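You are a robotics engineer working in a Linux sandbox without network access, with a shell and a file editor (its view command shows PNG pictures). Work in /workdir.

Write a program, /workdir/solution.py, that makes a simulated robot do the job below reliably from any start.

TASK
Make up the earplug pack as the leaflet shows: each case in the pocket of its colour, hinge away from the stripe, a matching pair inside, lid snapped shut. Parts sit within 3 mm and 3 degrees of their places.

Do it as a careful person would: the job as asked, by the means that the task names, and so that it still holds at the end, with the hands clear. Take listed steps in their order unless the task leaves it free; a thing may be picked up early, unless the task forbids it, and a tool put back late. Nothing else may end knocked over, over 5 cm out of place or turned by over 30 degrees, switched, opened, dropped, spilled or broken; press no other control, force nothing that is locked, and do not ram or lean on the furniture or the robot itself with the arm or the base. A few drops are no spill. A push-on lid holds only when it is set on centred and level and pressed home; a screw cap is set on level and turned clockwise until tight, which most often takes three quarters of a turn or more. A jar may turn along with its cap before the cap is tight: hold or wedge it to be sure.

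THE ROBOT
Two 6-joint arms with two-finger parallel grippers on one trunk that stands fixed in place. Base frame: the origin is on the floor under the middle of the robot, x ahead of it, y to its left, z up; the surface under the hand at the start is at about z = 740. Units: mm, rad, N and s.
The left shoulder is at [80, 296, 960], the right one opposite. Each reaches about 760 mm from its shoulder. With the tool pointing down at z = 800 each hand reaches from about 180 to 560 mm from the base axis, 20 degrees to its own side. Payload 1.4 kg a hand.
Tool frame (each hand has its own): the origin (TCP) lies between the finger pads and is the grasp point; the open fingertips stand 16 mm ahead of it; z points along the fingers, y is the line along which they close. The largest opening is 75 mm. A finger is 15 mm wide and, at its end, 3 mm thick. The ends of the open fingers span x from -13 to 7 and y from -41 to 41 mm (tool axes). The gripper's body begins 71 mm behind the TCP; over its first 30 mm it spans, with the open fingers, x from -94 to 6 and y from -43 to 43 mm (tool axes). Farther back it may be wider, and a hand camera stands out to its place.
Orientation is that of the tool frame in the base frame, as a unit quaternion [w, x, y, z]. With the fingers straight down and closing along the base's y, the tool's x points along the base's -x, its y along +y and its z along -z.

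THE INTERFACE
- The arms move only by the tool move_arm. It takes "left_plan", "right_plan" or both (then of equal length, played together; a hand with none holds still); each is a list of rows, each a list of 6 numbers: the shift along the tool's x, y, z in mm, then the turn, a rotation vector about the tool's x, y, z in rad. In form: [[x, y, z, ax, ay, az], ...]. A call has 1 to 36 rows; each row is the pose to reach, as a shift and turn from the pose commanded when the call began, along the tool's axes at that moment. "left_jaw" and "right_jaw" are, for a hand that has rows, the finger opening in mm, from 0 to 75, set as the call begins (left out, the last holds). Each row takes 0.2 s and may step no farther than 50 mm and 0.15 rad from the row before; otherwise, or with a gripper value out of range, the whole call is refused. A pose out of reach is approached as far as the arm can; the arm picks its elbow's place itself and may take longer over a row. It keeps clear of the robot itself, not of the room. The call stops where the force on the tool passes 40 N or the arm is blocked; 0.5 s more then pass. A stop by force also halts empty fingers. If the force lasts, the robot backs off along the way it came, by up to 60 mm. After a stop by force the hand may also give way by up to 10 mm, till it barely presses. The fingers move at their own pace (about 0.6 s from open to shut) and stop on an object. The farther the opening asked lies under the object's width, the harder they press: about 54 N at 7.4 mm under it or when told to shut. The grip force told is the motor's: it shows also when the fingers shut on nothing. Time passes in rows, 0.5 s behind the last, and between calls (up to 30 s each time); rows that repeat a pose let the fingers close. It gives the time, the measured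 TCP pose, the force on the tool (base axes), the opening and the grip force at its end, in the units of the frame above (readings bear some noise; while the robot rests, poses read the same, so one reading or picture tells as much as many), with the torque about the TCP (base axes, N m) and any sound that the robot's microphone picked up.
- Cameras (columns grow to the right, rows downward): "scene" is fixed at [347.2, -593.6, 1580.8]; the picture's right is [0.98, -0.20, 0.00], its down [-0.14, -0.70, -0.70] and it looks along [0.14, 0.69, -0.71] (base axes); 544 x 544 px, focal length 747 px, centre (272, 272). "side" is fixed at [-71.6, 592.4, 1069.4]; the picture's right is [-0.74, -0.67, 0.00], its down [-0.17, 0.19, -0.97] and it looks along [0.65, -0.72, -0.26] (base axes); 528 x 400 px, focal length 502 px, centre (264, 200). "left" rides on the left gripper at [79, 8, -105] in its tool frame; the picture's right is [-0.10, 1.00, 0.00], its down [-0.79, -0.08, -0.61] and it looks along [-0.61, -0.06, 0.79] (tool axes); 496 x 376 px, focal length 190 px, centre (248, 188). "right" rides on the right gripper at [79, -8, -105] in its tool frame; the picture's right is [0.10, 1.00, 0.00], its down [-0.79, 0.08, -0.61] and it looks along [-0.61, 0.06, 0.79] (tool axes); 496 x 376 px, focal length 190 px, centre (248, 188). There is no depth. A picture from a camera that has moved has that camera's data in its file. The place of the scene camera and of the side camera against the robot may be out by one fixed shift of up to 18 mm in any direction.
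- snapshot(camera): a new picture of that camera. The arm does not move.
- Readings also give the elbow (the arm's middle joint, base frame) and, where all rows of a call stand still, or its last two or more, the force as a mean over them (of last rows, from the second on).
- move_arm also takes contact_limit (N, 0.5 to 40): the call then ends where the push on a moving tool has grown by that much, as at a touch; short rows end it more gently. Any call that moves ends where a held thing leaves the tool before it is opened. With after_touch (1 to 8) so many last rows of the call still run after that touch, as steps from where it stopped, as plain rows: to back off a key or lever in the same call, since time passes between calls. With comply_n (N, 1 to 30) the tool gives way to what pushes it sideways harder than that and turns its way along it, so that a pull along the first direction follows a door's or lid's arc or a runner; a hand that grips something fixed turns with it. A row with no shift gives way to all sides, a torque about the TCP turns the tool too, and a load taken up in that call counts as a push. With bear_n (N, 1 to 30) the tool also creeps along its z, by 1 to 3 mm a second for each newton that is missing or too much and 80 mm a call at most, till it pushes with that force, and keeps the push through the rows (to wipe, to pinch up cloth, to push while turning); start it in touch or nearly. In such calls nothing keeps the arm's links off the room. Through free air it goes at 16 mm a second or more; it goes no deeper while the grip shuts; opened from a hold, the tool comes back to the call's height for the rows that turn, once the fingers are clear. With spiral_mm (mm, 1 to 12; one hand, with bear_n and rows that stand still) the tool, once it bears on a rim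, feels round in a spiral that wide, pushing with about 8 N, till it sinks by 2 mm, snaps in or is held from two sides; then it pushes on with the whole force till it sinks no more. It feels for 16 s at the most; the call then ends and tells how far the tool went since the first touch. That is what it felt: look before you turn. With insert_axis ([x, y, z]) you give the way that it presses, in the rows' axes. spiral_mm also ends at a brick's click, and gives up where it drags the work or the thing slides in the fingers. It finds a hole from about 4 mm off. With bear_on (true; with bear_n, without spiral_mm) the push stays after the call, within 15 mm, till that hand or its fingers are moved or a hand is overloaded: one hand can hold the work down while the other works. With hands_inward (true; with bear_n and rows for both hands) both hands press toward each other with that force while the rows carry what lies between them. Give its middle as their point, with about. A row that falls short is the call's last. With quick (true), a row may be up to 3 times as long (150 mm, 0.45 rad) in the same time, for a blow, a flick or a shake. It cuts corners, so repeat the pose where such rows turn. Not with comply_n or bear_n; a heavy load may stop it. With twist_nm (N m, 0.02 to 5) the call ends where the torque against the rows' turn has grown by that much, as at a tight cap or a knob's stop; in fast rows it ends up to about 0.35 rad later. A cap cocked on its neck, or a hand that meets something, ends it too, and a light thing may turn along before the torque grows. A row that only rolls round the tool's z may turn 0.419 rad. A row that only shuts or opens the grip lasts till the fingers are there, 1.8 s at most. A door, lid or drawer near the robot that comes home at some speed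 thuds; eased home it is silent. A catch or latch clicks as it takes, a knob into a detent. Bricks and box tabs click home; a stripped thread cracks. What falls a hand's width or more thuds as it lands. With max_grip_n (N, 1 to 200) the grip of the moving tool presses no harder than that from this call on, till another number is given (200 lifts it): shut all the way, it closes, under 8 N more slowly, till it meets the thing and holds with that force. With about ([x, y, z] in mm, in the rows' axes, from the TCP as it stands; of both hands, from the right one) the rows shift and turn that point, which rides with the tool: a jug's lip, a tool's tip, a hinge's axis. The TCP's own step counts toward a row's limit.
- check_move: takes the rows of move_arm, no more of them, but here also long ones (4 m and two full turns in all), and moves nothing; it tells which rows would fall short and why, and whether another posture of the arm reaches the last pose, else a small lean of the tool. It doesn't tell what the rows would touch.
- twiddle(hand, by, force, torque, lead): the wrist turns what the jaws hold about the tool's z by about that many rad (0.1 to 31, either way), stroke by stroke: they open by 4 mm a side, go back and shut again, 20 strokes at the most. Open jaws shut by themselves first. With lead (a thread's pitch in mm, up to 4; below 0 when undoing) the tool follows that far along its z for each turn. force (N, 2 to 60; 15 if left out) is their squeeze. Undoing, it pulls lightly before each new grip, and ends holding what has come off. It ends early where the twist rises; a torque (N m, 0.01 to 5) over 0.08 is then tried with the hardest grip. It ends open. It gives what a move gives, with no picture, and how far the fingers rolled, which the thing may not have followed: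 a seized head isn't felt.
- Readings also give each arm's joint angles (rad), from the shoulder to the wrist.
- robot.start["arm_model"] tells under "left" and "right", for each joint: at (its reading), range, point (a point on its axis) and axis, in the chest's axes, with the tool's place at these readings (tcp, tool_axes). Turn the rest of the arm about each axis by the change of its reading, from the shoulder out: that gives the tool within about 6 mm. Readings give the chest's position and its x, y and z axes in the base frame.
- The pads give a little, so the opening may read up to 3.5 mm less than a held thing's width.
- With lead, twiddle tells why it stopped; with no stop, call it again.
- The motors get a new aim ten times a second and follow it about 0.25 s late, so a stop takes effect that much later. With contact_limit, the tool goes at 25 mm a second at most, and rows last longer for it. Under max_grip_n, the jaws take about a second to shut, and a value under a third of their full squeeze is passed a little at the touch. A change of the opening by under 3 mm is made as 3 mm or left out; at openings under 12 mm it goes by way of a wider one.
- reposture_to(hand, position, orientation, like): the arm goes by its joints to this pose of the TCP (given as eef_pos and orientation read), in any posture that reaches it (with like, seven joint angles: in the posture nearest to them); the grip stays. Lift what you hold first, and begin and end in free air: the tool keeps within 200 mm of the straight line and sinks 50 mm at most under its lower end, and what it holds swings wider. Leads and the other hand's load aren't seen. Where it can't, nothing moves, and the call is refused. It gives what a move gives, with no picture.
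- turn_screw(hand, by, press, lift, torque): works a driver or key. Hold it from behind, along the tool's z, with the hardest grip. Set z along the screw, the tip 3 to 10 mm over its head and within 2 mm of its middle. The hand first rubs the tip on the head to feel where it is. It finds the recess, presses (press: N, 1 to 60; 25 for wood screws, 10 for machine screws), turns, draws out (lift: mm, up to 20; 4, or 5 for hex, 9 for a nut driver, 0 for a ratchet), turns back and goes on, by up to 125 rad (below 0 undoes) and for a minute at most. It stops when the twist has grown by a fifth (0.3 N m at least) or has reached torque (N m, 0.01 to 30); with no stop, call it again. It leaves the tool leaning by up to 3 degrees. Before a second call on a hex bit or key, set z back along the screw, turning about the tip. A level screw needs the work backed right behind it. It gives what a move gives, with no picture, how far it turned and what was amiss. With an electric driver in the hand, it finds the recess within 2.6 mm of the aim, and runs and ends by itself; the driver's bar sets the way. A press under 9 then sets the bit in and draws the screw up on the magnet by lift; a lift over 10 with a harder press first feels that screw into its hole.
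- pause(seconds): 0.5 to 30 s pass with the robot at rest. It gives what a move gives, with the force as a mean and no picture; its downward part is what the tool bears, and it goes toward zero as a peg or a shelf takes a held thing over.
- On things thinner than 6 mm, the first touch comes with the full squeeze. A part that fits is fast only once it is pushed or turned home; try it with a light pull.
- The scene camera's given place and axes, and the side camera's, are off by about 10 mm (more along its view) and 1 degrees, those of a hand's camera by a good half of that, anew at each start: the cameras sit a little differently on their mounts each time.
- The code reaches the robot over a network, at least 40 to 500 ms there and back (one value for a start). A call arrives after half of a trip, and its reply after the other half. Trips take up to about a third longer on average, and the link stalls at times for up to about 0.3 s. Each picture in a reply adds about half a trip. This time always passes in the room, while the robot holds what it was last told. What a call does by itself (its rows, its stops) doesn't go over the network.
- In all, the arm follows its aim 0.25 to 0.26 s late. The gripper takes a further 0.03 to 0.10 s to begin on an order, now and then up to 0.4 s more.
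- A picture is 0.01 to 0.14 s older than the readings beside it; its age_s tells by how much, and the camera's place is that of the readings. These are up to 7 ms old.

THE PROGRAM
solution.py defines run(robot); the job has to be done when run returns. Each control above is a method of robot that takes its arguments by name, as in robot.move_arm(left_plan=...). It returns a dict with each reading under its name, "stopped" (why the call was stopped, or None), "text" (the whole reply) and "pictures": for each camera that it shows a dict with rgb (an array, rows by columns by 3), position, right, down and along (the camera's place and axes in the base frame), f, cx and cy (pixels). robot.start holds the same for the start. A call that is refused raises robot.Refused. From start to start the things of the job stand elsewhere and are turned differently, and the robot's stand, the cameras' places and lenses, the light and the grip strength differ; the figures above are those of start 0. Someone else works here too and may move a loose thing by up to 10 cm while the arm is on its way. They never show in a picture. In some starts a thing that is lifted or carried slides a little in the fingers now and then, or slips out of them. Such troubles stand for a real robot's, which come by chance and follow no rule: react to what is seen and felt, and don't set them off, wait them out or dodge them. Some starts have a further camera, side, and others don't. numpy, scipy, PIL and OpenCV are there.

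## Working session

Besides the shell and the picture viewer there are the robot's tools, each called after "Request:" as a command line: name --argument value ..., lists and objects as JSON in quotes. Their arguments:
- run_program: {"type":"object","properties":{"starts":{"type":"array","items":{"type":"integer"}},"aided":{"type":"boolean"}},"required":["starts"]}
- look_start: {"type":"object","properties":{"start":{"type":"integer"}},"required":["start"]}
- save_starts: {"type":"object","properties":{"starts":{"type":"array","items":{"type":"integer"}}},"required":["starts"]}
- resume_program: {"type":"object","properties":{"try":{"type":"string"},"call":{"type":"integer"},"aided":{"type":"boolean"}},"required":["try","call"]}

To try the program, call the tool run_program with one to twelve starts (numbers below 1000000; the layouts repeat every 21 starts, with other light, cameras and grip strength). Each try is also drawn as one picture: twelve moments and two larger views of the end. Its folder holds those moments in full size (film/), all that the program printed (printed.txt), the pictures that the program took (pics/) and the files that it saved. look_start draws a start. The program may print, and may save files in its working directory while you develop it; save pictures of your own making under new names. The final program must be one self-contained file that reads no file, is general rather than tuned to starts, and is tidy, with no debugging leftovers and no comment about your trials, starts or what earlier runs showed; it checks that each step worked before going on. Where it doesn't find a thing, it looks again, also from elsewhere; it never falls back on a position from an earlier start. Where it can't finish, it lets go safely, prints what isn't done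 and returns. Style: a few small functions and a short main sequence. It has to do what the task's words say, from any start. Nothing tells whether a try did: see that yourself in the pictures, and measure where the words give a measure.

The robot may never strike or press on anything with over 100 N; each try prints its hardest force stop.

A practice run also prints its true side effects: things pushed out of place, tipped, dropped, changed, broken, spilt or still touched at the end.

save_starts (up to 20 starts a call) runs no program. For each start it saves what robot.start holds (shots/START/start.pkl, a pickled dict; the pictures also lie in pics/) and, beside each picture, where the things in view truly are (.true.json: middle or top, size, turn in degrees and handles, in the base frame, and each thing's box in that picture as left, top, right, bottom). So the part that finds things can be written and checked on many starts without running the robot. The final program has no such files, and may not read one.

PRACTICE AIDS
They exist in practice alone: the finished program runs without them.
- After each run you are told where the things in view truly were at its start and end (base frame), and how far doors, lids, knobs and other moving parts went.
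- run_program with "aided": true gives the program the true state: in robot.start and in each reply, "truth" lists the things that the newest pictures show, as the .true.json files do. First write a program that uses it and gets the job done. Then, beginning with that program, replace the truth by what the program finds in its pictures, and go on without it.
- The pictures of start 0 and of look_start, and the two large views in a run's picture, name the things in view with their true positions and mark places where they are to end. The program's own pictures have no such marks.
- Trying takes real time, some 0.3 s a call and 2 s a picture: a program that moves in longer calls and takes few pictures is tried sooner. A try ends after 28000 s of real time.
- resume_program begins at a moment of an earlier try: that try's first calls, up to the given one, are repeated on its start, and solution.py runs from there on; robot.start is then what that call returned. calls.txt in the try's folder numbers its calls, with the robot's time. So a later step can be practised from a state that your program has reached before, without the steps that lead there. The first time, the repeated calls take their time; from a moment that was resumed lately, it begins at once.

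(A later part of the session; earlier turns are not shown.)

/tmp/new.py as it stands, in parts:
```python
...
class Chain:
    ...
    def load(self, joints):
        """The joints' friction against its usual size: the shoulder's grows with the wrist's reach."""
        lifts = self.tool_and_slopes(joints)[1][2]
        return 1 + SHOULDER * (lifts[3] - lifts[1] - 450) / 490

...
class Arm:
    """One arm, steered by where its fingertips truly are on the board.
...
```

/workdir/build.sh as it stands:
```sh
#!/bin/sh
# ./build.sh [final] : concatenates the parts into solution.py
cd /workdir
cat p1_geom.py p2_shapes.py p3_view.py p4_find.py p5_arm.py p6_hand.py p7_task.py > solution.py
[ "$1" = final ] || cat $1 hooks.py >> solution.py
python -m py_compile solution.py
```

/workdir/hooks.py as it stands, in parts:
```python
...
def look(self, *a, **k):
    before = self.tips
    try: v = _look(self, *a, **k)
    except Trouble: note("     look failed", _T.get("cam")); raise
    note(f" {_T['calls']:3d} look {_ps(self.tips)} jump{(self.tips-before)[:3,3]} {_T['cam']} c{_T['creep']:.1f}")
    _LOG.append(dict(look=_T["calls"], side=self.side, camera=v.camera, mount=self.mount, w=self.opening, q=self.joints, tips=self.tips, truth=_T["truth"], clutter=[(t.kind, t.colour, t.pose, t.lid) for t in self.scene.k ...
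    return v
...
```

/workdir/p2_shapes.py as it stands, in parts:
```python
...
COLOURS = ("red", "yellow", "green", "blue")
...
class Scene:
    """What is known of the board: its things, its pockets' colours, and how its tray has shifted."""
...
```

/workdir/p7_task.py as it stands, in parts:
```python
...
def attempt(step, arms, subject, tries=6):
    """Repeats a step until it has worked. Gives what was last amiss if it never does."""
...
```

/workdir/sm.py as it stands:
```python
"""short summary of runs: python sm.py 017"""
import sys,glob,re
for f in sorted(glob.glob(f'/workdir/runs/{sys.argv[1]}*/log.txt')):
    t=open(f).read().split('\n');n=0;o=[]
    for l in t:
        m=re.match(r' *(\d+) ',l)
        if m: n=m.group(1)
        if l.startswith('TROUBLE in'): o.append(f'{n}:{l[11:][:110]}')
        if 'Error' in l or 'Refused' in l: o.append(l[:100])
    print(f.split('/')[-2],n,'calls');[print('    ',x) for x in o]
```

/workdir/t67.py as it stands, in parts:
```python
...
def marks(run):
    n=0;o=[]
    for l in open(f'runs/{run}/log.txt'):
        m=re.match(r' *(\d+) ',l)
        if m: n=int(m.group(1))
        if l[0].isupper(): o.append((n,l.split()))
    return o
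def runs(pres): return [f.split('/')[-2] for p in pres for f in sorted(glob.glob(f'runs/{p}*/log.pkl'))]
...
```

```bash
cd /workdir && cat > t83.py <<'EOF'
"""tray x (vision) at every checkpoint"""
from t67 import *
A=[]
for run in runs(sys.argv[1:]):
    try: M=marks(run);L=load(run)
    except Exception as e: continue
    T=[(d['look'],d['tray']) for d in L if 'look' in d]
    cp=[int(w[1]) for n,w in M if w[0]=='CHECKPOINT'][:12]
    if len(cp)<12: continue
    xs=[T[3][1][0,3]]+[[t for n,t in T if n<=c][-1][0,3] for c in cp];A.append(xs)
    print(run[-4:],' '.join('%5.1f'%x+(' |' if i%4==0 else '') for i,x in enumerate(xs)))
print('mean',np.mean(A,0).round(2))
EOF
python3 t83.py 046 052 055; sed -n 54,78p runs/055_start1124/log.txt
```

```text
1061   0.1 |  -0.0   0.5  -0.5  -0.7 |  -0.4  -0.2  -0.3  -0.2 |  -0.7  -0.2  -0.2  -0.5 |
1062  -0.2 |  -0.0  -0.3  -0.4  -0.6 |  -0.2  -0.1  -0.3   0.2 |  -0.6  -0.5  -0.7  -0.8 |
1063   0.1 |  -0.5  -0.9  -0.8  -0.7 |  -0.7  -0.1  -0.2  -0.2 |  -0.6  -0.6  -0.6  -0.6 |
1064  -0.1 |   0.0  -0.1  -0.6  -0.9 |  -0.5  -0.2  -0.3   0.0 |  -0.6  -0.7  -0.6  -0.7 |
1065  -0.2 |   0.1  -0.2   0.1  -0.5 |   0.1   0.3   0.4   0.3 |  -0.6  -0.6  -0.4  -0.7 |
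1066   0.1 |  -0.0  -0.1   0.0  -0.0 |   0.2   0.5   0.2   0.6 |  -0.3  -0.5  -0.6  -0.7 |
1067  -0.0 |  -0.0  -0.6  -0.7  -0.7 |  -0.3  -0.1  -0.4  -0.1 |  -0.6  -0.7  -0.3  -0.7 |
1068   0.0 |   0.0  -0.1  -0.7  -0.8 |  -0.4  -0.2  -0.2  -0.2 |  -0.5  -0.1  -0.5  -0.4 |
1069  -0.2 |   0.0  -0.3  -0.5  -0.5 |  -0.2  -0.3   0.1   0.1 |  -0.5  -0.5  -0.6  -0.4 |
1070   0.1 |  -0.1  -0.1  -0.5  -0.6 |  -0.5  -0.4  -0.3  -0.2 |  -0.7  -0.7  -0.6  -0.6 |
1107  -0.1 |  -0.0  -0.2  -0.1  -0.3 |  -0.0   0.2   0.1   0.1 |  -0.4  -0.3  -0.7  -0.7 |
1108   0.0 |  -0.0  -0.7  -0.6  -0.7 |  -0.3  -0.2  -0.3  -0.0 |  -0.5  -0.6  -0.6  -0.5 |
1109  -0.2 |  -0.2  -0.8  -1.0  -1.0 |  -0.6  -0.2  -0.1  -0.2 |  -0.6  -0.8  -0.5  -0.8 |
1110   0.1 |   0.1   0.3   0.7   0.5 |   0.8   0.9   1.0   1.1 |   0.2  -0.3  -0.6  -0.6 |
1111  -0.1 |  -0.0  -0.4  -0.7  -0.9 |  -0.5  -0.2  -0.2  -0.1 |  -0.6  -0.5  -0.7  -0.6 |
1112   0.1 |  -0.3  -0.7  -0.7  -0.7 |  -0.4  -0.3  -0.6  -0.2 |  -0.6  -0.6  -0.6  -0.7 |
1113  -0.0 |  -0.0   0.1   0.1  -0.0 |   0.4   0.4   0.5   0.5 |  -0.5  -0.7  -0.6  -0.6 |
1114  -0.0 |   0.0  -0.1  -0.1  -0.1 |   0.3   0.4   0.5   0.4 |  -0.2  -0.6  -0.5  -0.5 |
1115  -0.0 |   0.0   0.9   0.2  -0.0 |   0.0  -0.0   0.8   0.9 |  -0.1  -0.1   0.1  -0.4 |
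1116   0.0 |  -0.0  -0.7  -0.8  -0.8 |  -0.3  -0.1   0.1  -0.3 |  -0.6  -0.5  -0.5  -0.6 |
1117   0.1 |   0.1  -0.1  -0.1  -0.3 |   0.1   0.2   0.2   0.3 |  -0.4  -0.5  -0.6  -0.7 |
1118  -0.1 |  -0.1  -0.2  -0.6  -0.5 |  -0.4  -0.1  -0.2   0.1 |  -0.6  -0.6  -0.6  -0.6 |
1119  -0.2 |   0.1  -0.5  -0.4  -0.8 |  -0.3  -0.0  -0.1  -0.1 |  -0.6  -0.5  -0.6  -0.5 |
1120   0.1 |   0.1   0.1   0.1   0.1 |   0.4   0.6   0.7   0.7 |   0.0  -0.5  -0.4  -0.6 |
1121  -0.1 |   0.0   0.0  -0.7  -0.8 |  -0.4  -0.3  -0.3   0.1 |  -0.6  -0.6  -0.4  -0.7 |
1122  -0.1 |  -0.1  -0.3  -0.4  -0.6 |   0.0   0.1   0.1   0.2 |  -0.3  -0.6  -0.6  -0.8 |
1123   0.1 |   0.2   0.0  -0.1  -0.0 |   0.4   0.4   0.5   0.5 |  -0.0  -0.5  -0.7  -0.7 |
1124  -0.0 |   0.0   0.6   0.6   0.6 |   0.9   1.1   1.1   1.3 |   0.0  -0.5  -0.6  -0.6 |
1125  -0.0 |  -0.0  -0.3  -0.6  -0.7 |  -0.3  -0.3  -0.4  -0.2 |  -0.7  -0.5  -0.6  -0.7 |
1126  -0.1 |  -0.2  -0.5  -0.7  -0.6 |  -0.2  -0.2  -0.0   0.0 |   0.1  -0.5  -0.6  -0.7 |
1127   0.0 |   0.2   0.3  -0.1  -0.0 |   0.3   0.3   0.2   0.8 |  -0.6  -0.6  -0.5  -0.3 |
1128   0.0 |   0.1   0.1   0.1  -0.1 |   0.3   0.4   0.1  -0.2 |  -0.5  -0.7  -0.7  -0.7 |
1129  -0.1 |   0.0   0.1  -0.3   0.0 |   0.3   0.5   0.5   0.6 |   0.0  -0.6  -0.6  -0.8 |
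1130  -0.0 |   0.1  -0.7  -0.7  -0.9 |  -0.4  -0.1  -0.1  -0.2 |  -0.3  -0.6  -0.2  -0.7 |
mean [-0.02 -0.01 -0.18 -0.34 -0.44 -0.08  0.07  0.09  0.19 -0.42 -0.53 -0.53 -0.62]
PUT left red case
  25 l 8r (22.4,164.3,45.8|r0.1 p27.5 y-1.1) dq[  0 -75 -39 114   0   0] miss[-2 -2  6  2  0  0] w34.3 F[-2  0  1] 
  26 l 9r (33.9,82.5,43.3|r-0.4 p28.0 y0.1) dq[ 163  129 -228  107   78  166] miss[ 3 -4  1 -1  1  0] w34.3 F[-1  0  0] 
  27 look (33.7,83.0,43.1|r-0.3 p28.0 y0.2) jump[-0.2  0.5 -0.2] sh 0.96 chi 0.8 tray[ 0.1 -0. ] c0.5
       red case (38.6,83.0,36.3|r-0.3 p-0.6 y0.7) d[ 0.  -0.   0.1] lid 147 sh 0.89 ov 0.80 TRUE [39.  83.  35.8] t1 y1
  28 l 7r (32.9,82.1,19.4|r-0.2 p28.0 y-0.4) dq[  3  35  35 -76  -4  -9] miss[ 1 -3  3 -5 -1 -2] w34.3 F[-1  0  0] 
  29 look (33.7,82.6,20.0|r-0.3 p28.1 y-0.3) jump[0.8 0.6 0.5] sh 0.95 chi 0.8 tray[0.2 0. ] c0.9
       red case (38.7,82.5,13.2|r-0.3 p-0.7 y0.4) d[-0.  -0.1  0. ] lid 147 sh 0.85 ov 0.76 TRUE [39.  83.  12.8] t1 y0
  30 l 6r (34.2,81.6,21.0|r-0.8 p28.1 y-0.6) dq[ 0  0  0  0 -8 -4] miss[2 2 0 2 3 0] w34.3 F[1 0 0] 
  31 look (33.2,81.2,19.8|r-0.7 p27.9 y-0.7) jump[-1.  -0.4 -1.2] sh 0.95 chi 1.2 tray[ 0.2 -0. ] c0.5
       red case (38.1,81.0,12.9|r-0.7 p-0.3 y-0.2) d[-0.  -0.1 -0. ] lid 147 sh 0.85 ov 0.76 TRUE [38.  81.  12.8] t1 y0
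  32 l 8r (29.5,82.8,10.0|r-0.2 p26.9 y-0.7) dq[ 0 23  0  0  0  0] miss[ 0  4 -1  0  0  0] w34.3 F[ 2 -1  1] 
  33 look (30.2,82.5,11.1|r-0.3 p27.0 y-0.7) jump[ 0.7 -0.3  1.1] sh 0.93 chi 0.8 tray[0.3 0. ] c0.7
       red case (35.0,82.4,4.4|r-0.3 p0.1 y-0.0) d[ 0.  -0.   0.2] lid 147 sh 0.86 ov 0.73 TRUE [35.  83.   3.8] t1 y0
  34 l 10r (29.7,82.7,11.0|r-0.2 p26.9 y-0.7) dq[0 0 0 0 0 0] miss[ 0  0  0 -2  0  0] w34.3 F[-1 -1  0] 
LET_GO left red case (35.3,82.5,3.5|r0.0 p-0.0 y-0.0)
  35 l 3r (29.8,83.0,11.0|r-0.1 p26.9 y-0.6) dq[0 0 0 0 0 0] miss[ 0  0  0  0 -2  0] w44.1 F[0 0 0] 
  36 l 7r (32.6,82.1,18.4|r-0.5 p27.7 y-0.6) dq[  0 -16   0   0   0   0] miss[ 1 -1  0  0  2  0] w44.1 F[ 3 -2  0] 
  37 l 7r (34.3,81.1,47.4|r-0.6 p28.1 y-0.7) dq[  0 -45 -32  77   0   0] miss[-1  1  6 -1 -2  0] w44.1 F[-5  2  0] 
INSPECT red case
  38 l 10r (10.0,127.7,55.5|r0.2 p11.9 y0.0) dq[-105  110 -277  429 -108  -63] miss[-1 -2  6 -6 -3  0] w14.3 F[ 0 -1 -1] 
  39 look (10.6,127.8,55.7|r0.1 p12.0 y0.1) jump[0.5 0.2 0.2] sh 0.96 chi 0.9 tray[0.3 0. ] c0.3
  40 l 9r (10.1,37.8,56.1|r-0.2 p12.2 y0.1) dq[ 165  210 -400  201   29  162] miss[  1   9 -14   8   1  -1] w14.3 F[-8  4 -2] 
  41 look (9.0,38.2,56.0|r0.0 p12.1 y0.1) jump[-1.   0.4 -0.1] sh 0.94 chi 1.2 tray[ 0.1 -0. ] c0.4
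       red case (35.4,81.8,2.2|r-0.1 p0.4 y-0.2) d[ 0.4 -0.7 -1.3] lid -0 sh 0.46 ov 0.55 TRUE [35.  83.   3.8] t0 y0
```

```bash
cd /workdir && cat > e29.py <<'EOF'

import os
_V = int(os.getcwd().split("start")[-1]) % 3
_press = Arm.press
def _p(self, force):
    if force[0] < 0:
        force = [(-10, 0, 6), (-8, 0, 5), (-7, 0, 1)][_V]
        _press(self, force); self.look()
    else: _press(self, force)
Arm.press = _p
def run(robot):
    scene = Scene()
    arms = [Arm(robot, "left", scene), Arm(robot, "right", scene)]
    for arm in arms:
        attempt(survey, arms, arm)
    for colour in COLOURS:
        attempt(seat_case, arms, colour)
EOF
./build.sh e29.py
```

```text
(no output)
```

Request:
run_program --starts '[1135,1136,1137,1138,1139,1140,1141,1142,1143]' --aided true

```text
start 1135: the program ran to its end; ended at 201 s after 124 calls; force stops 0; side effects: none; picture: runs/057_start1135/film.png
truly, at the start (base frame, mm): tinted case middle [535.0, 145.0, 756.0], turned -90.0 degrees; silicone plug middle [438.0, -128.0, 766.0], turned -90.0 degrees; silicone plug middle [438.0, 136.0, 766.0], turned -90.0 degrees; tinted case middle [535.0, -255.0, 756.0], turned -90.0 degrees; silicone plug middle [438.0, 40.0, 766.0], turned -90.0 degrees; silicone plug middle [438.0, -224.0, 766.0], turned -90.0 degrees; tinted case middle [535.0, 215.0, 756.0], turned -90.0 degrees; silicone plug middle [438.0, 88.0, 766.0], turned -90.0 degrees; silicone plug middle [438.0, -80.0, 766.0], turned -90.0 degrees; tinted case middle [535.0, -185.0, 756.0], turned -90.0 degrees; silicone plug middle [438.0, -176.0, 766.0], turned -90.0 degrees; silicone plug middle [438.0, 184.0, 766.0], turned -90.0 degrees; earplug board middle [510.0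, -20.0, 751.0], turned -90.0 degrees; pack tray middle [540.0, -20.0, 755.0], turned -90.0 degrees; blue case lid middle [571.0, -185.0, 767.0], turned to 146.3 degrees (shut 0.0, open 170.0); yellow case lid middle [571.0, -255.0, 767.0], turned to 146.3 degrees (shut 0.0, open 170.0)
truly, at the end (base frame, mm): tinted case middle [543.0, 62.0, 760.0], turned -91.0 degrees; silicone plug middle [438.0, -128.0, 766.0], turned -90.0 degrees; silicone plug middle [438.0, 136.0, 766.0], turned -90.0 degrees; tinted case middle [543.0, 8.0, 760.0], turned -90.0 degrees; silicone plug middle [438.0, 40.0, 766.0], turned -89.0 degrees; silicone plug middle [438.0, -224.0, 766.0], turned -90.0 degrees; tinted case middle [543.0, -47.0, 760.0], turned -90.0 degrees; silicone plug middle [438.0, 88.0, 766.0], turned -90.0 degrees; silicone plug middle [438.0, -80.0, 766.0], turned -90.0 degrees; tinted case middle [543.0, -103.0, 760.0], turned -90.0 degrees; silicone plug middle [438.0, -176.0, 766.0], turned -90.0 degrees; silicone plug middle [438.0, 184.0, 766.0], turned -90.0 degrees; blue case lid middle [579.0, -103.0, 771.0], turned to 146.8 degrees (shut 0.0, open 170.0); green case lid middle [579.0, -47.0, 771.0], turned to 146.9 degrees (shut 0.0, open 170.0); pack tray middle [539.0, -20.0, 755.0], turned -90.0 degrees; earplug board middle [510.0, -20.0, 751.0], turned -90.0 degrees
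truly, parts that move: blue case lid turns from 0 (shut) to 170 (open) degrees: 146.3 at the start, 146.3 to 146.8 on the way, 146.8 at the end; yellow case lid turns from 0 (shut) to 170 (open) degrees: 146.3 at the start, 146.3 to 146.8 on the way, 146.8 at the end; red case lid turns from 0 (shut) to 170 (open) degrees: 146.3 at the start, 146.3 to 147 on the way, 147 at the end; green case lid turns from 0 (shut) to 170 (open) degrees: 146.3 at the start, 146.3 to 146.9 on the way, 146.9 at the end

start 1136: the program ran to its end; ended at 233 s after 137 calls; force stops 0; side effects: none; picture: runs/057_start1136/film.png
truly, at the start (base frame, mm): tinted case middle [535.0, 245.0, 756.0], turned -90.0 degrees; silicone plug middle [438.0, -28.0, 766.0], turned -90.0 degrees; silicone plug middle [438.0, 236.0, 766.0], turned -90.0 degrees; tinted case middle [535.0, -155.0, 756.0], turned -90.0 degrees; silicone plug middle [438.0, 140.0, 766.0], turned -90.0 degrees; silicone plug middle [438.0, -124.0, 766.0], turned -90.0 degrees; tinted case middle [535.0, 315.0, 756.0], turned -90.0 degrees; silicone plug middle [438.0, 188.0, 766.0], turned -90.0 degrees; silicone plug middle [438.0, 20.0, 766.0], turned -90.0 degrees; tinted case middle [535.0, -85.0, 756.0], turned -90.0 degrees; silicone plug middle [438.0, -76.0, 766.0], turned -90.0 degrees; silicone plug middle [438.0, 284.0, 766.0], turned -90.0 degrees; yellow pyjama top middle [480.0, -566.0, 768.0], its own corners (two of the hem, then the upper outer ends) [[417.0, -548.0, 742.0], [446.0, -635.0, 742.0], [476.0, -662.0, 741.0], [436.0, -483.0, 741.0]], the middle of its top edge [580.0, -588.0, 742.0], 20% lying open; earplug board middle [510.0, 80.0, 751.0], turned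 -90.0 degrees; pack tray middle [540.0, 80.0, 755.0], turned -90.0 degrees; red case lid middle [571.0, 245.0, 767.0], turned to 146.3 degrees (shut 0.0, open 170.0)
truly, at the end (base frame, mm): tinted case middle [543.0, 163.0, 760.0], turned -90.0 degrees; silicone plug middle [438.0, -28.0, 766.0], turned -90.0 degrees; silicone plug middle [438.0, 236.0, 766.0], turned -90.0 degrees; tinted case middle [543.0, 108.0, 760.0], turned -90.0 degrees; silicone plug middle [438.0, 140.0, 766.0], turned -90.0 degrees; silicone plug middle [438.0, -124.0, 766.0], turned -90.0 degrees; tinted case middle [543.0, 53.0, 760.0], turned -90.0 degrees; silicone plug middle [438.0, 188.0, 766.0], turned -90.0 degrees; silicone plug middle [438.0, 20.0, 766.0], turned -90.0 degrees; tinted case middle [543.0, -3.0, 760.0], turned -90.0 degrees; silicone plug middle [438.0, -76.0, 766.0], turned -90.0 degrees; silicone plug middle [438.0, 284.0, 766.0], turned -90.0 degrees; blue case lid middle [579.0, -3.0, 771.0], turned to 146.9 degrees (shut 0.0, open 170.0); green case lid middle [579.0, 53.0, 771.0], turned to 147.0 degrees (shut 0.0, open 170.0); pack tray middle [539.0, 80.0, 755.0], turned -90.0 degrees; earplug board middle [510.0, 80.0, 751.0], turned -90.0 degrees
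truly, parts that move: red case lid turns from 0 (shut) to 170 (open) degrees: 146.3 at the start, 146.3 to 146.9 on the way, 146.9 at the end; yellow case lid turns from 0 (shut) to 170 (open) degrees: 146.3 at the start, 146.3 to 147 on the way, 147 at the end; blue case lid turns from 0 (shut) to 170 (open) degrees: 146.3 at the start, 146.3 to 146.9 on the way, 146.9 at the end; green case lid turns from 0 (shut) to 170 (open) degrees: 146.3 at the start, 146.3 to 147 on the way, 147 at the end

start 1137: the program ran to its end; ended at 202 s after 122 calls; force stops 0; side effects: none; picture: runs/057_start1137/film.png
truly, at the start (base frame, mm): tinted case middle [535.0, 195.0, 756.0], turned -90.0 degrees; silicone plug middle [438.0, -78.0, 766.0], turned -90.0 degrees; silicone plug middle [438.0, 186.0, 766.0], turned -90.0 degrees; tinted case middle [535.0, -205.0, 756.0], turned -90.0 degrees; silicone plug middle [438.0, 90.0, 766.0], turned -90.0 degrees; silicone plug middle [438.0, -174.0, 766.0], turned -90.0 degrees; tinted case middle [535.0, 265.0, 756.0], turned -90.0 degrees; silicone plug middle [438.0, 138.0, 766.0], turned -90.0 degrees; silicone plug middle [438.0, -30.0, 766.0], turned -90.0 degrees; tinted case middle [535.0, -135.0, 756.0], turned -90.0 degrees; silicone plug middle [438.0, -126.0, 766.0], turned -90.0 degrees; silicone plug middle [438.0, 234.0, 766.0], turned -90.0 degrees; blue case lid middle [571.0, -135.0, 767.0], turned to 146.3 degrees (shut 0.0, open 170.0); yellow case lid middle [571.0, -205.0, 767.0], turned to 146.3 degrees (shut 0.0, open 170.0); earplug board middle [510.0, 30.0, 751.0], turned -90.0 degrees; pack tray middle [540.0, 30.0, 755.0], turned -90.0 degrees
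truly, at the end (base frame, mm): tinted case middle [540.0, 112.0, 760.0], turned -91.0 degrees; silicone plug middle [435.0, -78.0, 766.0], turned -89.0 degrees; tinted case middle [540.0, 58.0, 760.0], turned -90.0 degrees; silicone plug middle [435.0, 90.0, 766.0], turned -88.0 degrees; silicone plug middle [435.0, -174.0, 766.0], turned -90.0 degrees; tinted case middle [540.0, 2.0, 760.0], turned -90.0 degrees; silicone plug middle [435.0, -30.0, 766.0], turned -89.0 degrees; tinted case middle [540.0, -52.0, 760.0], turned -90.0 degrees; silicone plug middle [435.0, -126.0, 766.0], turned -89.0 degrees; silicone plug middle [436.0, 234.0, 766.0], turned -90.0 degrees; blue case lid middle [576.0, -51.0, 771.0], turned to 147.1 degrees (shut 0.0, open 170.0); green case lid middle [576.0, 2.0, 771.0], turned to 147.2 degrees (shut 0.0, open 170.0); pack tray middle [536.0, 30.0, 755.0], turned -90.0 degrees; earplug board middle [507.0, 30.0, 751.0], turned -90.0 degrees; yellow case lid middle [576.0, 58.0, 771.0], turned to 147.0 degrees (shut 0.0, open 170.0); red case lid middle [576.0, 112.0, 771.0], turned to 147.1 degrees (shut 0.0, open 170.0)
truly, parts that move: blue case lid turns from 0 (shut) to 170 (open) degrees: 146.3 at the start, 146.3 to 147.1 on the way, 147.1 at the end; yellow case lid turns from 0 (shut) to 170 (open) degrees: 146.3 at the start, 146.3 to 147 on the way, 147 at the end; red case lid turns from 0 (shut) to 170 (open) degrees: 146.3 at the start, 146.3 to 147.1 on the way, 147.1 at the end; green case lid turns from 0 (shut) to 170 (open) degrees: 146.3 at the start, 146.3 to 147.2 on the way, 147.2 at the end

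start 1138: the program ran to its end; ended at 259 s after 137 calls; force stops 0; side effects: none; picture: runs/057_start1138/film.png
truly, at the start (base frame, mm): tinted case middle [535.0, 95.0, 756.0], turned -90.0 degrees; silicone plug middle [438.0, -178.0, 766.0], turned -90.0 degrees; silicone plug middle [438.0, 86.0, 766.0], turned -90.0 degrees; tinted case middle [535.0, -305.0, 756.0], turned -90.0 degrees; silicone plug middle [438.0, -10.0, 766.0], turned -90.0 degrees; silicone plug middle [438.0, -274.0, 766.0], turned -90.0 degrees; tinted case middle [535.0, 165.0, 756.0], turned -90.0 degrees; silicone plug middle [438.0, 38.0, 766.0], turned -90.0 degrees; silicone plug middle [438.0, -130.0, 766.0], turned -90.0 degrees; tinted case middle [535.0, -235.0, 756.0], turned -90.0 degrees; silicone plug middle [438.0, -226.0, 766.0], turned -90.0 degrees; silicone plug middle [438.0, 134.0, 766.0], turned -90.0 degrees; blue case lid middle [571.0, -235.0, 767.0], turned to 146.3 degrees (shut 0.0, open 170.0); earplug board middle [510.0, -70.0, 751.0], turned -90.0 degrees; red case lid middle [571.0, 95.0, 767.0], turned to 146.3 degrees (shut 0.0, open 170.0); yellow case lid middle [571.0, -305.0, 767.0], turned to 146.3 degrees (shut 0.0, open 170.0)
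truly, at the end (base frame, mm): tinted case middle [543.0, 11.0, 760.0], turned -90.0 degrees; silicone plug middle [438.0, -178.0, 766.0], turned -90.0 degrees; silicone plug middle [438.0, 86.0, 766.0], turned -90.0 degrees; tinted case middle [543.0, -44.0, 760.0], turned -90.0 degrees; silicone plug middle [438.0, -10.0, 766.0], turned -90.0 degrees; silicone plug middle [438.0, -274.0, 766.0], turned -90.0 degrees; tinted case middle [543.0, -98.0, 760.0], turned -90.0 degrees; silicone plug middle [438.0, 38.0, 766.0], turned -90.0 degrees; silicone plug middle [438.0, -130.0, 766.0], turned -90.0 degrees; tinted case middle [543.0, -153.0, 760.0], turned -90.0 degrees; silicone plug middle [438.0, -226.0, 766.0], turned -90.0 degrees; silicone plug middle [438.0, 134.0, 766.0], turned -90.0 degrees; blue case lid middle [579.0, -153.0, 771.0], turned to 147.0 degrees (shut 0.0, open 170.0); green case lid middle [579.0, -98.0, 771.0], turned to 147.1 degrees (shut 0.0, open 170.0); pack tray middle [539.0, -70.0, 755.0], turned -90.0 degrees; earplug board middle [510.0, -70.0, 751.0], turned -90.0 degrees
truly, parts that move: blue case lid turns from 0 (shut) to 170 (open) degrees: 146.3 at the start, 146.3 to 147 on the way, 147 at the end; red case lid turns from 0 (shut) to 170 (open) degrees: 146.3 at the start, 146.3 to 146.8 on the way, 146.8 at the end; yellow case lid turns from 0 (shut) to 170 (open) degrees: 146.3 at the start, 146.3 to 147 on the way, 147 at the end; green case lid turns from 0 (shut) to 170 (open) degrees: 146.3 at the start, 146.3 to 147.1 on the way, 147.1 at the end

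start 1139: the program ran to its end; ended at 201 s after 128 calls; force stops 0; side effects: none; picture: runs/057_start1139/film.png
truly, at the start (base frame, mm): tinted case middle [535.0, 195.0, 756.0], turned -90.0 degrees; silicone plug middle [438.0, -78.0, 766.0], turned -90.0 degrees; silicone plug middle [438.0, 186.0, 766.0], turned -90.0 degrees; tinted case middle [535.0, -205.0, 756.0], turned -90.0 degrees; silicone plug middle [438.0, 90.0, 766.0], turned -90.0 degrees; silicone plug middle [438.0, -174.0, 766.0], turned -90.0 degrees; tinted case middle [535.0, 265.0, 756.0], turned -90.0 degrees; silicone plug middle [438.0, 138.0, 766.0], turned -90.0 degrees; silicone plug middle [438.0, -30.0, 766.0], turned -90.0 degrees; tinted case middle [535.0, -135.0, 756.0], turned -90.0 degrees; silicone plug middle [438.0, -126.0, 766.0], turned -90.0 degrees; silicone plug middle [438.0, 234.0, 766.0], turned -90.0 degrees; yellow pyjama top middle [480.0, -616.0, 768.0], its own corners (two of the hem, then the upper outer ends) [[417.0, -598.0, 742.0], [446.0, -685.0, 742.0], [476.0, -712.0, 741.0], [436.0, -533.0, 741.0]], the middle of its top edge [580.0, -636.0, 742.0], 20% lying open; green case lid middle [571.0, 265.0, 767.0], turned to 146.3 degrees (shut 0.0, open 170.0); yellow case lid middle [571.0, -205.0, 767.0], turned to 146.3 degrees (shut 0.0, open 170.0); folded pyjama top middle [678.0, -466.0, 782.0], turned 65.0 degrees
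truly, at the end (base frame, mm): tinted case middle [544.0, 113.0, 760.0], turned -90.0 degrees; silicone plug middle [438.0, -78.0, 766.0], turned -90.0 degrees; silicone plug middle [438.0, 186.0, 766.0], turned -90.0 degrees; tinted case middle [543.0, 58.0, 760.0], turned -90.0 degrees; silicone plug middle [438.0, 90.0, 766.0], turned -90.0 degrees; silicone plug middle [438.0, -174.0, 766.0], turned -90.0 degrees; tinted case middle [543.0, 2.0, 760.0], turned -90.0 degrees; silicone plug middle [438.0, 138.0, 766.0], turned -90.0 degrees; silicone plug middle [438.0, -30.0, 766.0], turned -89.0 degrees; tinted case middle [543.0, -52.0, 760.0], turned -90.0 degrees; silicone plug middle [438.0, -126.0, 766.0], turned -90.0 degrees; silicone plug middle [438.0, 234.0, 766.0], turned -90.0 degrees; blue case lid middle [579.0, -52.0, 771.0], turned to 146.8 degrees (shut 0.0, open 170.0); green case lid middle [579.0, 2.0, 771.0], turned to 146.8 degrees (shut 0.0, open 170.0); pack tray middle [539.0, 30.0, 755.0], turned -90.0 degrees; earplug board middle [510.0, 30.0, 751.0], turned -90.0 degrees
truly, parts that move: green case lid turns from 0 (shut) to 170 (open) degrees: 146.3 at the start, 146.3 to 146.8 on the way, 146.8 at the end; yellow case lid turns from 0 (shut) to 170 (open) degrees: 146.3 at the start, 146.3 to 146.8 on the way, 146.8 at the end; blue case lid turns from 0 (shut) to 170 (open) degrees: 146.3 at the start, 146.3 to 146.8 on the way, 146.8 at the end; red case lid turns from 0 (shut) to 170 (open) degrees: 146.3 at the start, 146.3 to 146.7 on the way, 146.7 at the end

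start 1140: the program ran to its end; ended at 339 s after 169 calls; force stops 0; side effects: none; picture: runs/057_start1140/film.png
truly, at the start (base frame, mm): tinted case middle [535.0, 195.0, 756.0], turned -90.0 degrees; silicone plug middle [438.0, -78.0, 766.0], turned -90.0 degrees; silicone plug middle [438.0, 186.0, 766.0], turned -90.0 degrees; tinted case middle [535.0, -205.0, 756.0], turned -90.0 degrees; silicone plug middle [438.0, 90.0, 766.0], turned -90.0 degrees; silicone plug middle [438.0, -174.0, 766.0], turned -90.0 degrees; tinted case middle [535.0, 265.0, 756.0], turned -90.0 degrees; silicone plug middle [438.0, 138.0, 766.0], turned -90.0 degrees; silicone plug middle [438.0, -30.0, 766.0], turned -90.0 degrees; tinted case middle [535.0, -135.0, 756.0], turned -90.0 degrees; silicone plug middle [438.0, -126.0, 766.0], turned -90.0 degrees; silicone plug middle [438.0, 234.0, 766.0], turned -90.0 degrees; yellow pyjama top middle [480.0, -616.0, 769.0], its own corners (two of the hem, then the upper outer ends) [[417.0, -598.0, 742.0], [446.0, -686.0, 742.0], [477.0, -713.0, 741.0], [437.0, -533.0, 741.0]], the middle of its top edge [580.0, -633.0, 747.0], 20% lying open
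truly, at the end (base frame, mm): tinted case middle [541.0, 113.0, 760.0], turned -90.0 degrees; silicone plug middle [436.0, -77.0, 766.0], turned -90.0 degrees; silicone plug middle [437.0, 187.0, 766.0], turned -90.0 degrees; tinted case middle [541.0, 58.0, 760.0], turned -90.0 degrees; silicone plug middle [436.0, 90.0, 766.0], turned -88.0 degrees; silicone plug middle [436.0, -173.0, 766.0], turned -90.0 degrees; tinted case middle [541.0, 4.0, 760.0], turned -90.0 degrees; silicone plug middle [436.0, 138.0, 766.0], turned -89.0 degrees; silicone plug middle [436.0, -30.0, 766.0], turned -89.0 degrees; tinted case middle [541.0, -51.0, 760.0], turned -90.0 degrees; silicone plug middle [436.0, -125.0, 766.0], turned -90.0 degrees; silicone plug middle [437.0, 235.0, 766.0], turned -90.0 degrees; blue case lid middle [577.0, -51.0, 771.0], turned to 147.2 degrees (shut 0.0, open 170.0); green case lid middle [577.0, 4.0, 771.0], turned to 147.3 degrees (shut 0.0, open 170.0); pack tray middle [537.0, 31.0, 755.0], turned -90.0 degrees; earplug board middle [508.0, 30.0, 751.0], turned -90.0 degrees
truly, parts that move: yellow case lid turns from 0 (shut) to 170 (open) degrees: 146.3 at the start, 146.3 to 154.4 on the way, 153.8 at the end; blue case lid turns from 0 (shut) to 170 (open) degrees: 146.3 at the start, 146.3 to 147.2 on the way, 147.2 at the end; red case lid turns from 0 (shut) to 170 (open) degrees: 146.3 at the start, 146.3 to 147.3 on the way, 147.3 at the end; green case lid turns from 0 (shut) to 170 (open) degrees: 146.3 at the start, 146.3 to 147.3 on the way, 147.3 at the end

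start 1141: the program ran to its end; ended at 215 s after 120 calls; force stops 0; side effects: none; picture: runs/057_start1141/film.png
truly, at the start (base frame, mm): tinted case middle [535.0, 195.0, 756.0], turned -90.0 degrees; silicone plug middle [438.0, -78.0, 766.0], turned -90.0 degrees; silicone plug middle [438.0, 186.0, 766.0], turned -90.0 degrees; tinted case middle [535.0, -205.0, 756.0], turned -90.0 degrees; silicone plug middle [438.0, 90.0, 766.0], turned -90.0 degrees; silicone plug middle [438.0, -174.0, 766.0], turned -90.0 degrees; tinted case middle [535.0, 265.0, 756.0], turned -90.0 degrees; silicone plug middle [438.0, 138.0, 766.0], turned -90.0 degrees; silicone plug middle [438.0, -30.0, 766.0], turned -90.0 degrees; tinted case middle [535.0, -135.0, 756.0], turned -90.0 degrees; silicone plug middle [438.0, -126.0, 766.0], turned -90.0 degrees; silicone plug middle [438.0, 234.0, 766.0], turned -90.0 degrees; yellow pyjama top middle [479.0, -617.0, 769.0], its own corners (two of the hem, then the upper outer ends) [[417.0, -598.0, 742.0], [445.0, -686.0, 742.0], [476.0, -713.0, 741.0], [438.0, -533.0, 741.0]], the middle of its top edge [580.0, -637.0, 742.0], 21% lying open; earplug board middle [510.0, 30.0, 751.0], turned -90.0 degrees; red case lid middle [571.0, 195.0, 767.0], turned to 146.3 degrees (shut 0.0, open 170.0); pack tray middle [540.0, 30.0, 755.0], turned -90.0 degrees
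truly, at the end (base frame, mm): tinted case middle [543.0, 113.0, 760.0], turned -90.0 degrees; silicone plug middle [438.0, -78.0, 766.0], turned -90.0 degrees; silicone plug middle [438.0, 186.0, 766.0], turned -90.0 degrees; tinted case middle [543.0, 58.0, 760.0], turned -90.0 degrees; silicone plug middle [438.0, 90.0, 766.0], turned -90.0 degrees; silicone plug middle [438.0, -174.0, 766.0], turned -90.0 degrees; tinted case middle [543.0, 2.0, 760.0], turned -90.0 degrees; silicone plug middle [438.0, 138.0, 766.0], turned -90.0 degrees; silicone plug middle [438.0, -30.0, 766.0], turned -90.0 degrees; tinted case middle [543.0, -52.0, 760.0], turned -90.0 degrees; silicone plug middle [438.0, -126.0, 766.0], turned -90.0 degrees; silicone plug middle [438.0, 234.0, 766.0], turned -90.0 degrees; blue case lid middle [579.0, -52.0, 771.0], turned to 146.9 degrees (shut 0.0, open 170.0); green case lid middle [579.0, 3.0, 771.0], turned to 147.0 degrees (shut 0.0, open 170.0); pack tray middle [539.0, 30.0, 755.0], turned -90.0 degrees; earplug board middle [510.0, 30.0, 751.0], turned -90.0 degrees
truly, parts that move: red case lid turns from 0 (shut) to 170 (open) degrees: 146.3 at the start, 146.3 to 146.8 on the way, 146.8 at the end; yellow case lid turns from 0 (shut) to 170 (open) degrees: 146.3 at the start, 146.3 to 146.9 on the way, 146.9 at the end; blue case lid turns from 0 (shut) to 170 (open) degrees: 146.3 at the start, 146.3 to 146.9 on the way, 146.9 at the end; green case lid turns from 0 (shut) to 170 (open) degrees: 146.3 at the start, 146.3 to 147 on the way, 147 at the end

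start 1142: the program ran to its end; ended at 235 s after 118 calls; force stops 0; side effects: none; picture: runs/057_start1142/film.png
truly, at the start (base frame, mm): tinted case middle [535.0, 195.0, 756.0], turned -90.0 degrees; silicone plug middle [438.0, -78.0, 766.0], turned -90.0 degrees; silicone plug middle [438.0, 186.0, 766.0], turned -90.0 degrees; tinted case middle [535.0, -205.0, 756.0], turned -90.0 degrees; silicone plug middle [438.0, 90.0, 766.0], turned -90.0 degrees; silicone plug middle [438.0, -174.0, 766.0], turned -90.0 degrees; tinted case middle [535.0, 265.0, 756.0], turned -90.0 degrees; silicone plug middle [438.0, 138.0, 766.0], turned -90.0 degrees; silicone plug middle [438.0, -30.0, 766.0], turned -90.0 degrees; tinted case middle [535.0, -135.0, 756.0], turned -90.0 degrees; silicone plug middle [438.0, -126.0, 766.0], turned -90.0 degrees; silicone plug middle [438.0, 234.0, 766.0], turned -90.0 degrees; red case lid middle [571.0, 195.0, 767.0], turned to 146.3 degrees (shut 0.0, open 170.0); green case lid middle [571.0, 265.0, 767.0], turned to 146.3 degrees (shut 0.0, open 170.0); earplug board middle [510.0, 30.0, 751.0], turned -90.0 degrees; yellow pyjama top middle [479.0, -616.0, 769.0], its own corners (two of the hem, then the upper outer ends) [[417.0, -598.0, 742.0], [446.0, -686.0, 742.0], [476.0, -713.0, 741.0], [437.0, -533.0, 741.0]], the middle of its top edge [580.0, -639.0, 753.0], 21% lying open
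truly, at the end (base frame, mm): tinted case middle [544.0, 113.0, 760.0], turned -90.0 degrees; silicone plug middle [438.0, -78.0, 766.0], turned -90.0 degrees; silicone plug middle [438.0, 186.0, 766.0], turned -90.0 degrees; tinted case middle [544.0, 57.0, 760.0], turned -91.0 degrees; silicone plug middle [438.0, 90.0, 766.0], turned -90.0 degrees; silicone plug middle [438.0, -174.0, 766.0], turned -90.0 degrees; tinted case middle [543.0, 3.0, 760.0], turned -90.0 degrees; silicone plug middle [438.0, 138.0, 766.0], turned -90.0 degrees; silicone plug middle [438.0, -30.0, 766.0], turned -90.0 degrees; tinted case middle [543.0, -54.0, 760.0], turned -90.0 degrees; silicone plug middle [438.0, -126.0, 766.0], turned -90.0 degrees; silicone plug middle [438.0, 234.0, 766.0], turned -90.0 degrees; blue case lid middle [579.0, -54.0, 771.0], turned to 147.0 degrees (shut 0.0, open 170.0); green case lid middle [579.0, 3.0, 771.0], turned to 147.1 degrees (shut 0.0, open 170.0); pack tray middle [539.0, 30.0, 755.0], turned -90.0 degrees; earplug board middle [510.0, 30.0, 751.0], turned -90.0 degrees
truly, parts that move: red case lid turns from 0 (shut) to 170 (open) degrees: 146.3 at the start, 146.3 to 146.8 on the way, 146.8 at the end; green case lid turns from 0 (shut) to 170 (open) degrees: 146.3 at the start, 146.3 to 147.1 on the way, 147.1 at the end; yellow case lid turns from 0 (shut) to 170 (open) degrees: 146.3 at the start, 146.3 to 146.9 on the way, 146.9 at the end; blue case lid turns from 0 (shut) to 170 (open) degrees: 146.3 at the start, 146.3 to 147 on the way, 147 at the end

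start 1143: the program ran to its end; ended at 191 s after 120 calls; force stops 0; side effects: none; picture: runs/057_start1143/film.png
truly, at the start (base frame, mm): tinted case middle [535.0, 195.0, 756.0], turned -90.0 degrees; silicone plug middle [438.0, -78.0, 766.0], turned -90.0 degrees; silicone plug middle [438.0, 186.0, 766.0], turned -90.0 degrees; tinted case middle [535.0, -205.0, 756.0], turned -90.0 degrees; silicone plug middle [438.0, 90.0, 766.0], turned -90.0 degrees; silicone plug middle [438.0, -174.0, 766.0], turned -90.0 degrees; tinted case middle [535.0, 265.0, 756.0], turned -90.0 degrees; silicone plug middle [438.0, 138.0, 766.0], turned -90.0 degrees; silicone plug middle [438.0, -30.0, 766.0], turned -90.0 degrees; tinted case middle [535.0, -135.0, 756.0], turned -90.0 degrees; silicone plug middle [438.0, -126.0, 766.0], turned -90.0 degrees; silicone plug middle [438.0, 234.0, 766.0], turned -90.0 degrees; red case lid middle [571.0, 195.0, 767.0], turned to 146.3 degrees (shut 0.0, open 170.0); green case lid middle [571.0, 265.0, 767.0], turned to 146.3 degrees (shut 0.0, open 170.0); earplug board middle [510.0, 30.0, 751.0], turned -90.0 degrees; yellow pyjama top middle [479.0, -616.0, 768.0], its own corners (two of the hem, then the upper outer ends) [[417.0, -598.0, 742.0], [446.0, -686.0, 742.0], [476.0, -713.0, 741.0], [437.0, -532.0, 741.0]], the middle of its top edge [579.0, -639.0, 754.0], 20% lying open
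truly, at the end (base frame, mm): tinted case middle [543.0, 112.0, 760.0], turned -91.0 degrees; silicone plug middle [437.0, -78.0, 766.0], turned -90.0 degrees; silicone plug middle [437.0, 186.0, 766.0], turned -90.0 degrees; tinted case middle [543.0, 58.0, 760.0], turned -90.0 degrees; silicone plug middle [437.0, 90.0, 766.0], turned -88.0 degrees; silicone plug middle [438.0, -174.0, 766.0], turned -90.0 degrees; tinted case middle [543.0, 1.0, 760.0], turned -90.0 degrees; silicone plug middle [437.0, 138.0, 766.0], turned -90.0 degrees; silicone plug middle [437.0, -30.0, 766.0], turned -90.0 degrees; tinted case middle [543.0, -52.0, 760.0], turned -90.0 degrees; silicone plug middle [438.0, -126.0, 766.0], turned -90.0 degrees; silicone plug middle [437.0, 234.0, 766.0], turned -90.0 degrees; blue case lid middle [578.0, -52.0, 771.0], turned to 146.9 degrees (shut 0.0, open 170.0); green case lid middle [578.0, 1.0, 771.0], turned to 146.9 degrees (shut 0.0, open 170.0); pack tray middle [538.0, 30.0, 755.0], turned -90.0 degrees; earplug board middle [509.0, 30.0, 751.0], turned -90.0 degrees
truly, parts that move: red case lid turns from 0 (shut) to 170 (open) degrees: 146.3 at the start, 146.3 to 146.9 on the way, 146.9 at the end; green case lid turns from 0 (shut) to 170 (open) degrees: 146.3 at the start, 146.3 to 146.9 on the way, 146.9 at the end; yellow case lid turns from 0 (shut) to 170 (open) degrees: 146.3 at the start, 146.3 to 146.9 on the way, 146.9 at the end; blue case lid turns from 0 (shut) to 170 (open) degrees: 146.3 at the start, 146.3 to 146.9 on the way, 146.9 at the end
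```

```bash
cd /workdir && python3 sm.py 057 | tail -30; for s in 1135 1138 1141 1136 1139 1142 1137 1140 1143; do echo -n "$s: "; grep -B1 "^LET_GO" runs/057_start$s/log.txt | grep -o "tray\[[^]]*\]" | tr '\n' ' '; grep -A1 -E " 10r .*dq\[0 0 0 0 0 0\]" runs/057_start$s/log.txt | grep -o "miss\[[^]]*\]\|F\[[^]]*\]" | tr '\n' ' '; echo; done; grep "TR " runs/057_start1140/log.txt
```

```text
057_start1135 124 calls
057_start1136 137 calls
057_start1137 122 calls
057_start1138 137 calls
057_start1139 128 calls
057_start1140 169 calls
     73:seat_case the yellow case doesn't sit in its pocket
     83:pick the yellow case isn't where it was
057_start1141 120 calls
057_start1142 118 calls
057_start1143 120 calls
1135: tray[-0.   0.5] tray[-0.6 -0.1] tray[-0.8 -0.2] tray[-1.   0.2] miss[-1  0  0 -9  0  0] F[ 1 -2  0] miss[-3  0  0 -3 -1  0] F[-1  0  1] miss[-1  2  2  0 -7  1] F[-4  3  0] miss[ 0  1  0 -5  0  0] F[1 1 0] 
1138: tray[ 0.2 -0.1] tray[-0.7 -0.3] tray[-0.3 -0.7] tray[-0.7 -0.4] miss[-2  0  0 -4 -1  0] F[-3  2  0] miss[-2  2 -2  3 -4 -1] F[0 0 0] miss[1 0 0 0 0 0] F[2 1 0] miss[ 0  0  0 -3  0  0] F[ 0 -1  0] 
1141: tray[0.2 0.2] tray[-0.7  0.1] tray[-0.7 -0.4] tray[-0.6 -0. ] miss[ 0  0  0 -7 -1  0] F[-4  2  0] miss[ -3   2   0   0 -10   0] F[-1  0  1] miss[ 0  2 -2  0  0  0] F[ 2 -1 -1] miss[-2  0  0 -2  0  0] F[1 1 0] 
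1136: tray[ 0.1 -0. ] tray[0.2 0.2] tray[-0.5 -0.2] tray[-0.5  0.1] miss[ 0  0  2 -4  0 -1] F[-4  1  1] miss[ 0  1 -2 -3  0 -2] F[2 0 1] miss[ 0  0  0 -2 -2  0] F[-1  1  0] miss[ 0  0  2 -3  0  0] F[-7 -5  0] 
1139: tray[0.2 0. ] tray[-0.1  0.2] tray[-0.7  0.1] tray[-0.6  0.4] miss[-2  0  0 -2  0  0] F[-2  1  0] miss[-2  0  0  0 -4  0] F[ 0 -1  0] miss[-2  0  0 -4 -5  2] F[ 3 -3  1] miss[ 1  0  1 -2  0  0] F[-5 -3  0] 
1142: tray[0.2 0.1] tray[0.1 0.2] tray[-0.7 -0.6] tray[-0.7 -0.2] miss[-2  0 -2 -1  0  0] F[-4  2  0] miss[ 2  0  5 -8  0  0] F[-2 -2  0] miss[ 0  2 -1  1 -5  0] F[ 1 -1  0] miss[ 0  0  0 -5  0  0] F[-5 -4  0] 
1137: tray[ 0.1 -0. ] tray[-0.8 -0.4] tray[-0.9 -0.4] tray[-0.9 -0.1] miss[-3  2  0 -3 -3  0] F[0 0 0] miss[ -7   4   0  -2 -13   0] F[-1  1  0] miss[ -4   0   0  -3 -12   0] F[ 0  1 -1] miss[-2  0 -2 -5 -4  0] F[4 3 1] 
1140: tray[ 0.2 -0.3] tray[-0.6 -0.1] tray[-0.6  0.8] tray[-0.7  0.5] tray[-0.7  0.7] miss[ 0  0  0 -7 -3  0] F[ 4 -1  1] miss[ -6   7   0 -10  -2   0] F[ 0 -1  1] miss[-2  0  0  0 -5  0] F[ 0 -1  0] miss[-3  1  0 -5 -5  2] F[ 4 -4  0] miss[-4  2  0 -7 -5  0] F[-1  0  0] 
1143: tray[0.2 0.2] tray[-0.7 -0. ] tray[-0.8 -0.5] tray[-0.8 -0.5] miss[-1  2  0 -7 -2  0] F[-4  2  0] miss[ -5   2   0   0 -14   3] F[3 4 1] miss[-2  1 -3  0 -5  0] F[ 6 -5  1] miss[-3  2  0 -4 -7  0] F[-3 -1  0] 
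  TR seat_case red f [-25.9 -46.2  51.5] lid 146.7 case [33. 83.  9.] 0.0 0 tray [29.  0.] 0.0
  TR seat_case yellow f [-26.7 -45.7  48.2] lid 153.9 case [33. 28.  9.] 0.0 0 tray [29.  1.] 0.0
  TR seat_case green f [-24.  -45.1  45.1] lid 147.1 case [ 34. -26.   9.] 0.0 0 tray [29.  1.] 0.0
  TR seat_case blue f [-191.4  413.5  175.8] lid 147.2 case [ 33. -81.   9.] 0.0 0 tray [29.  1.] 0.0
```

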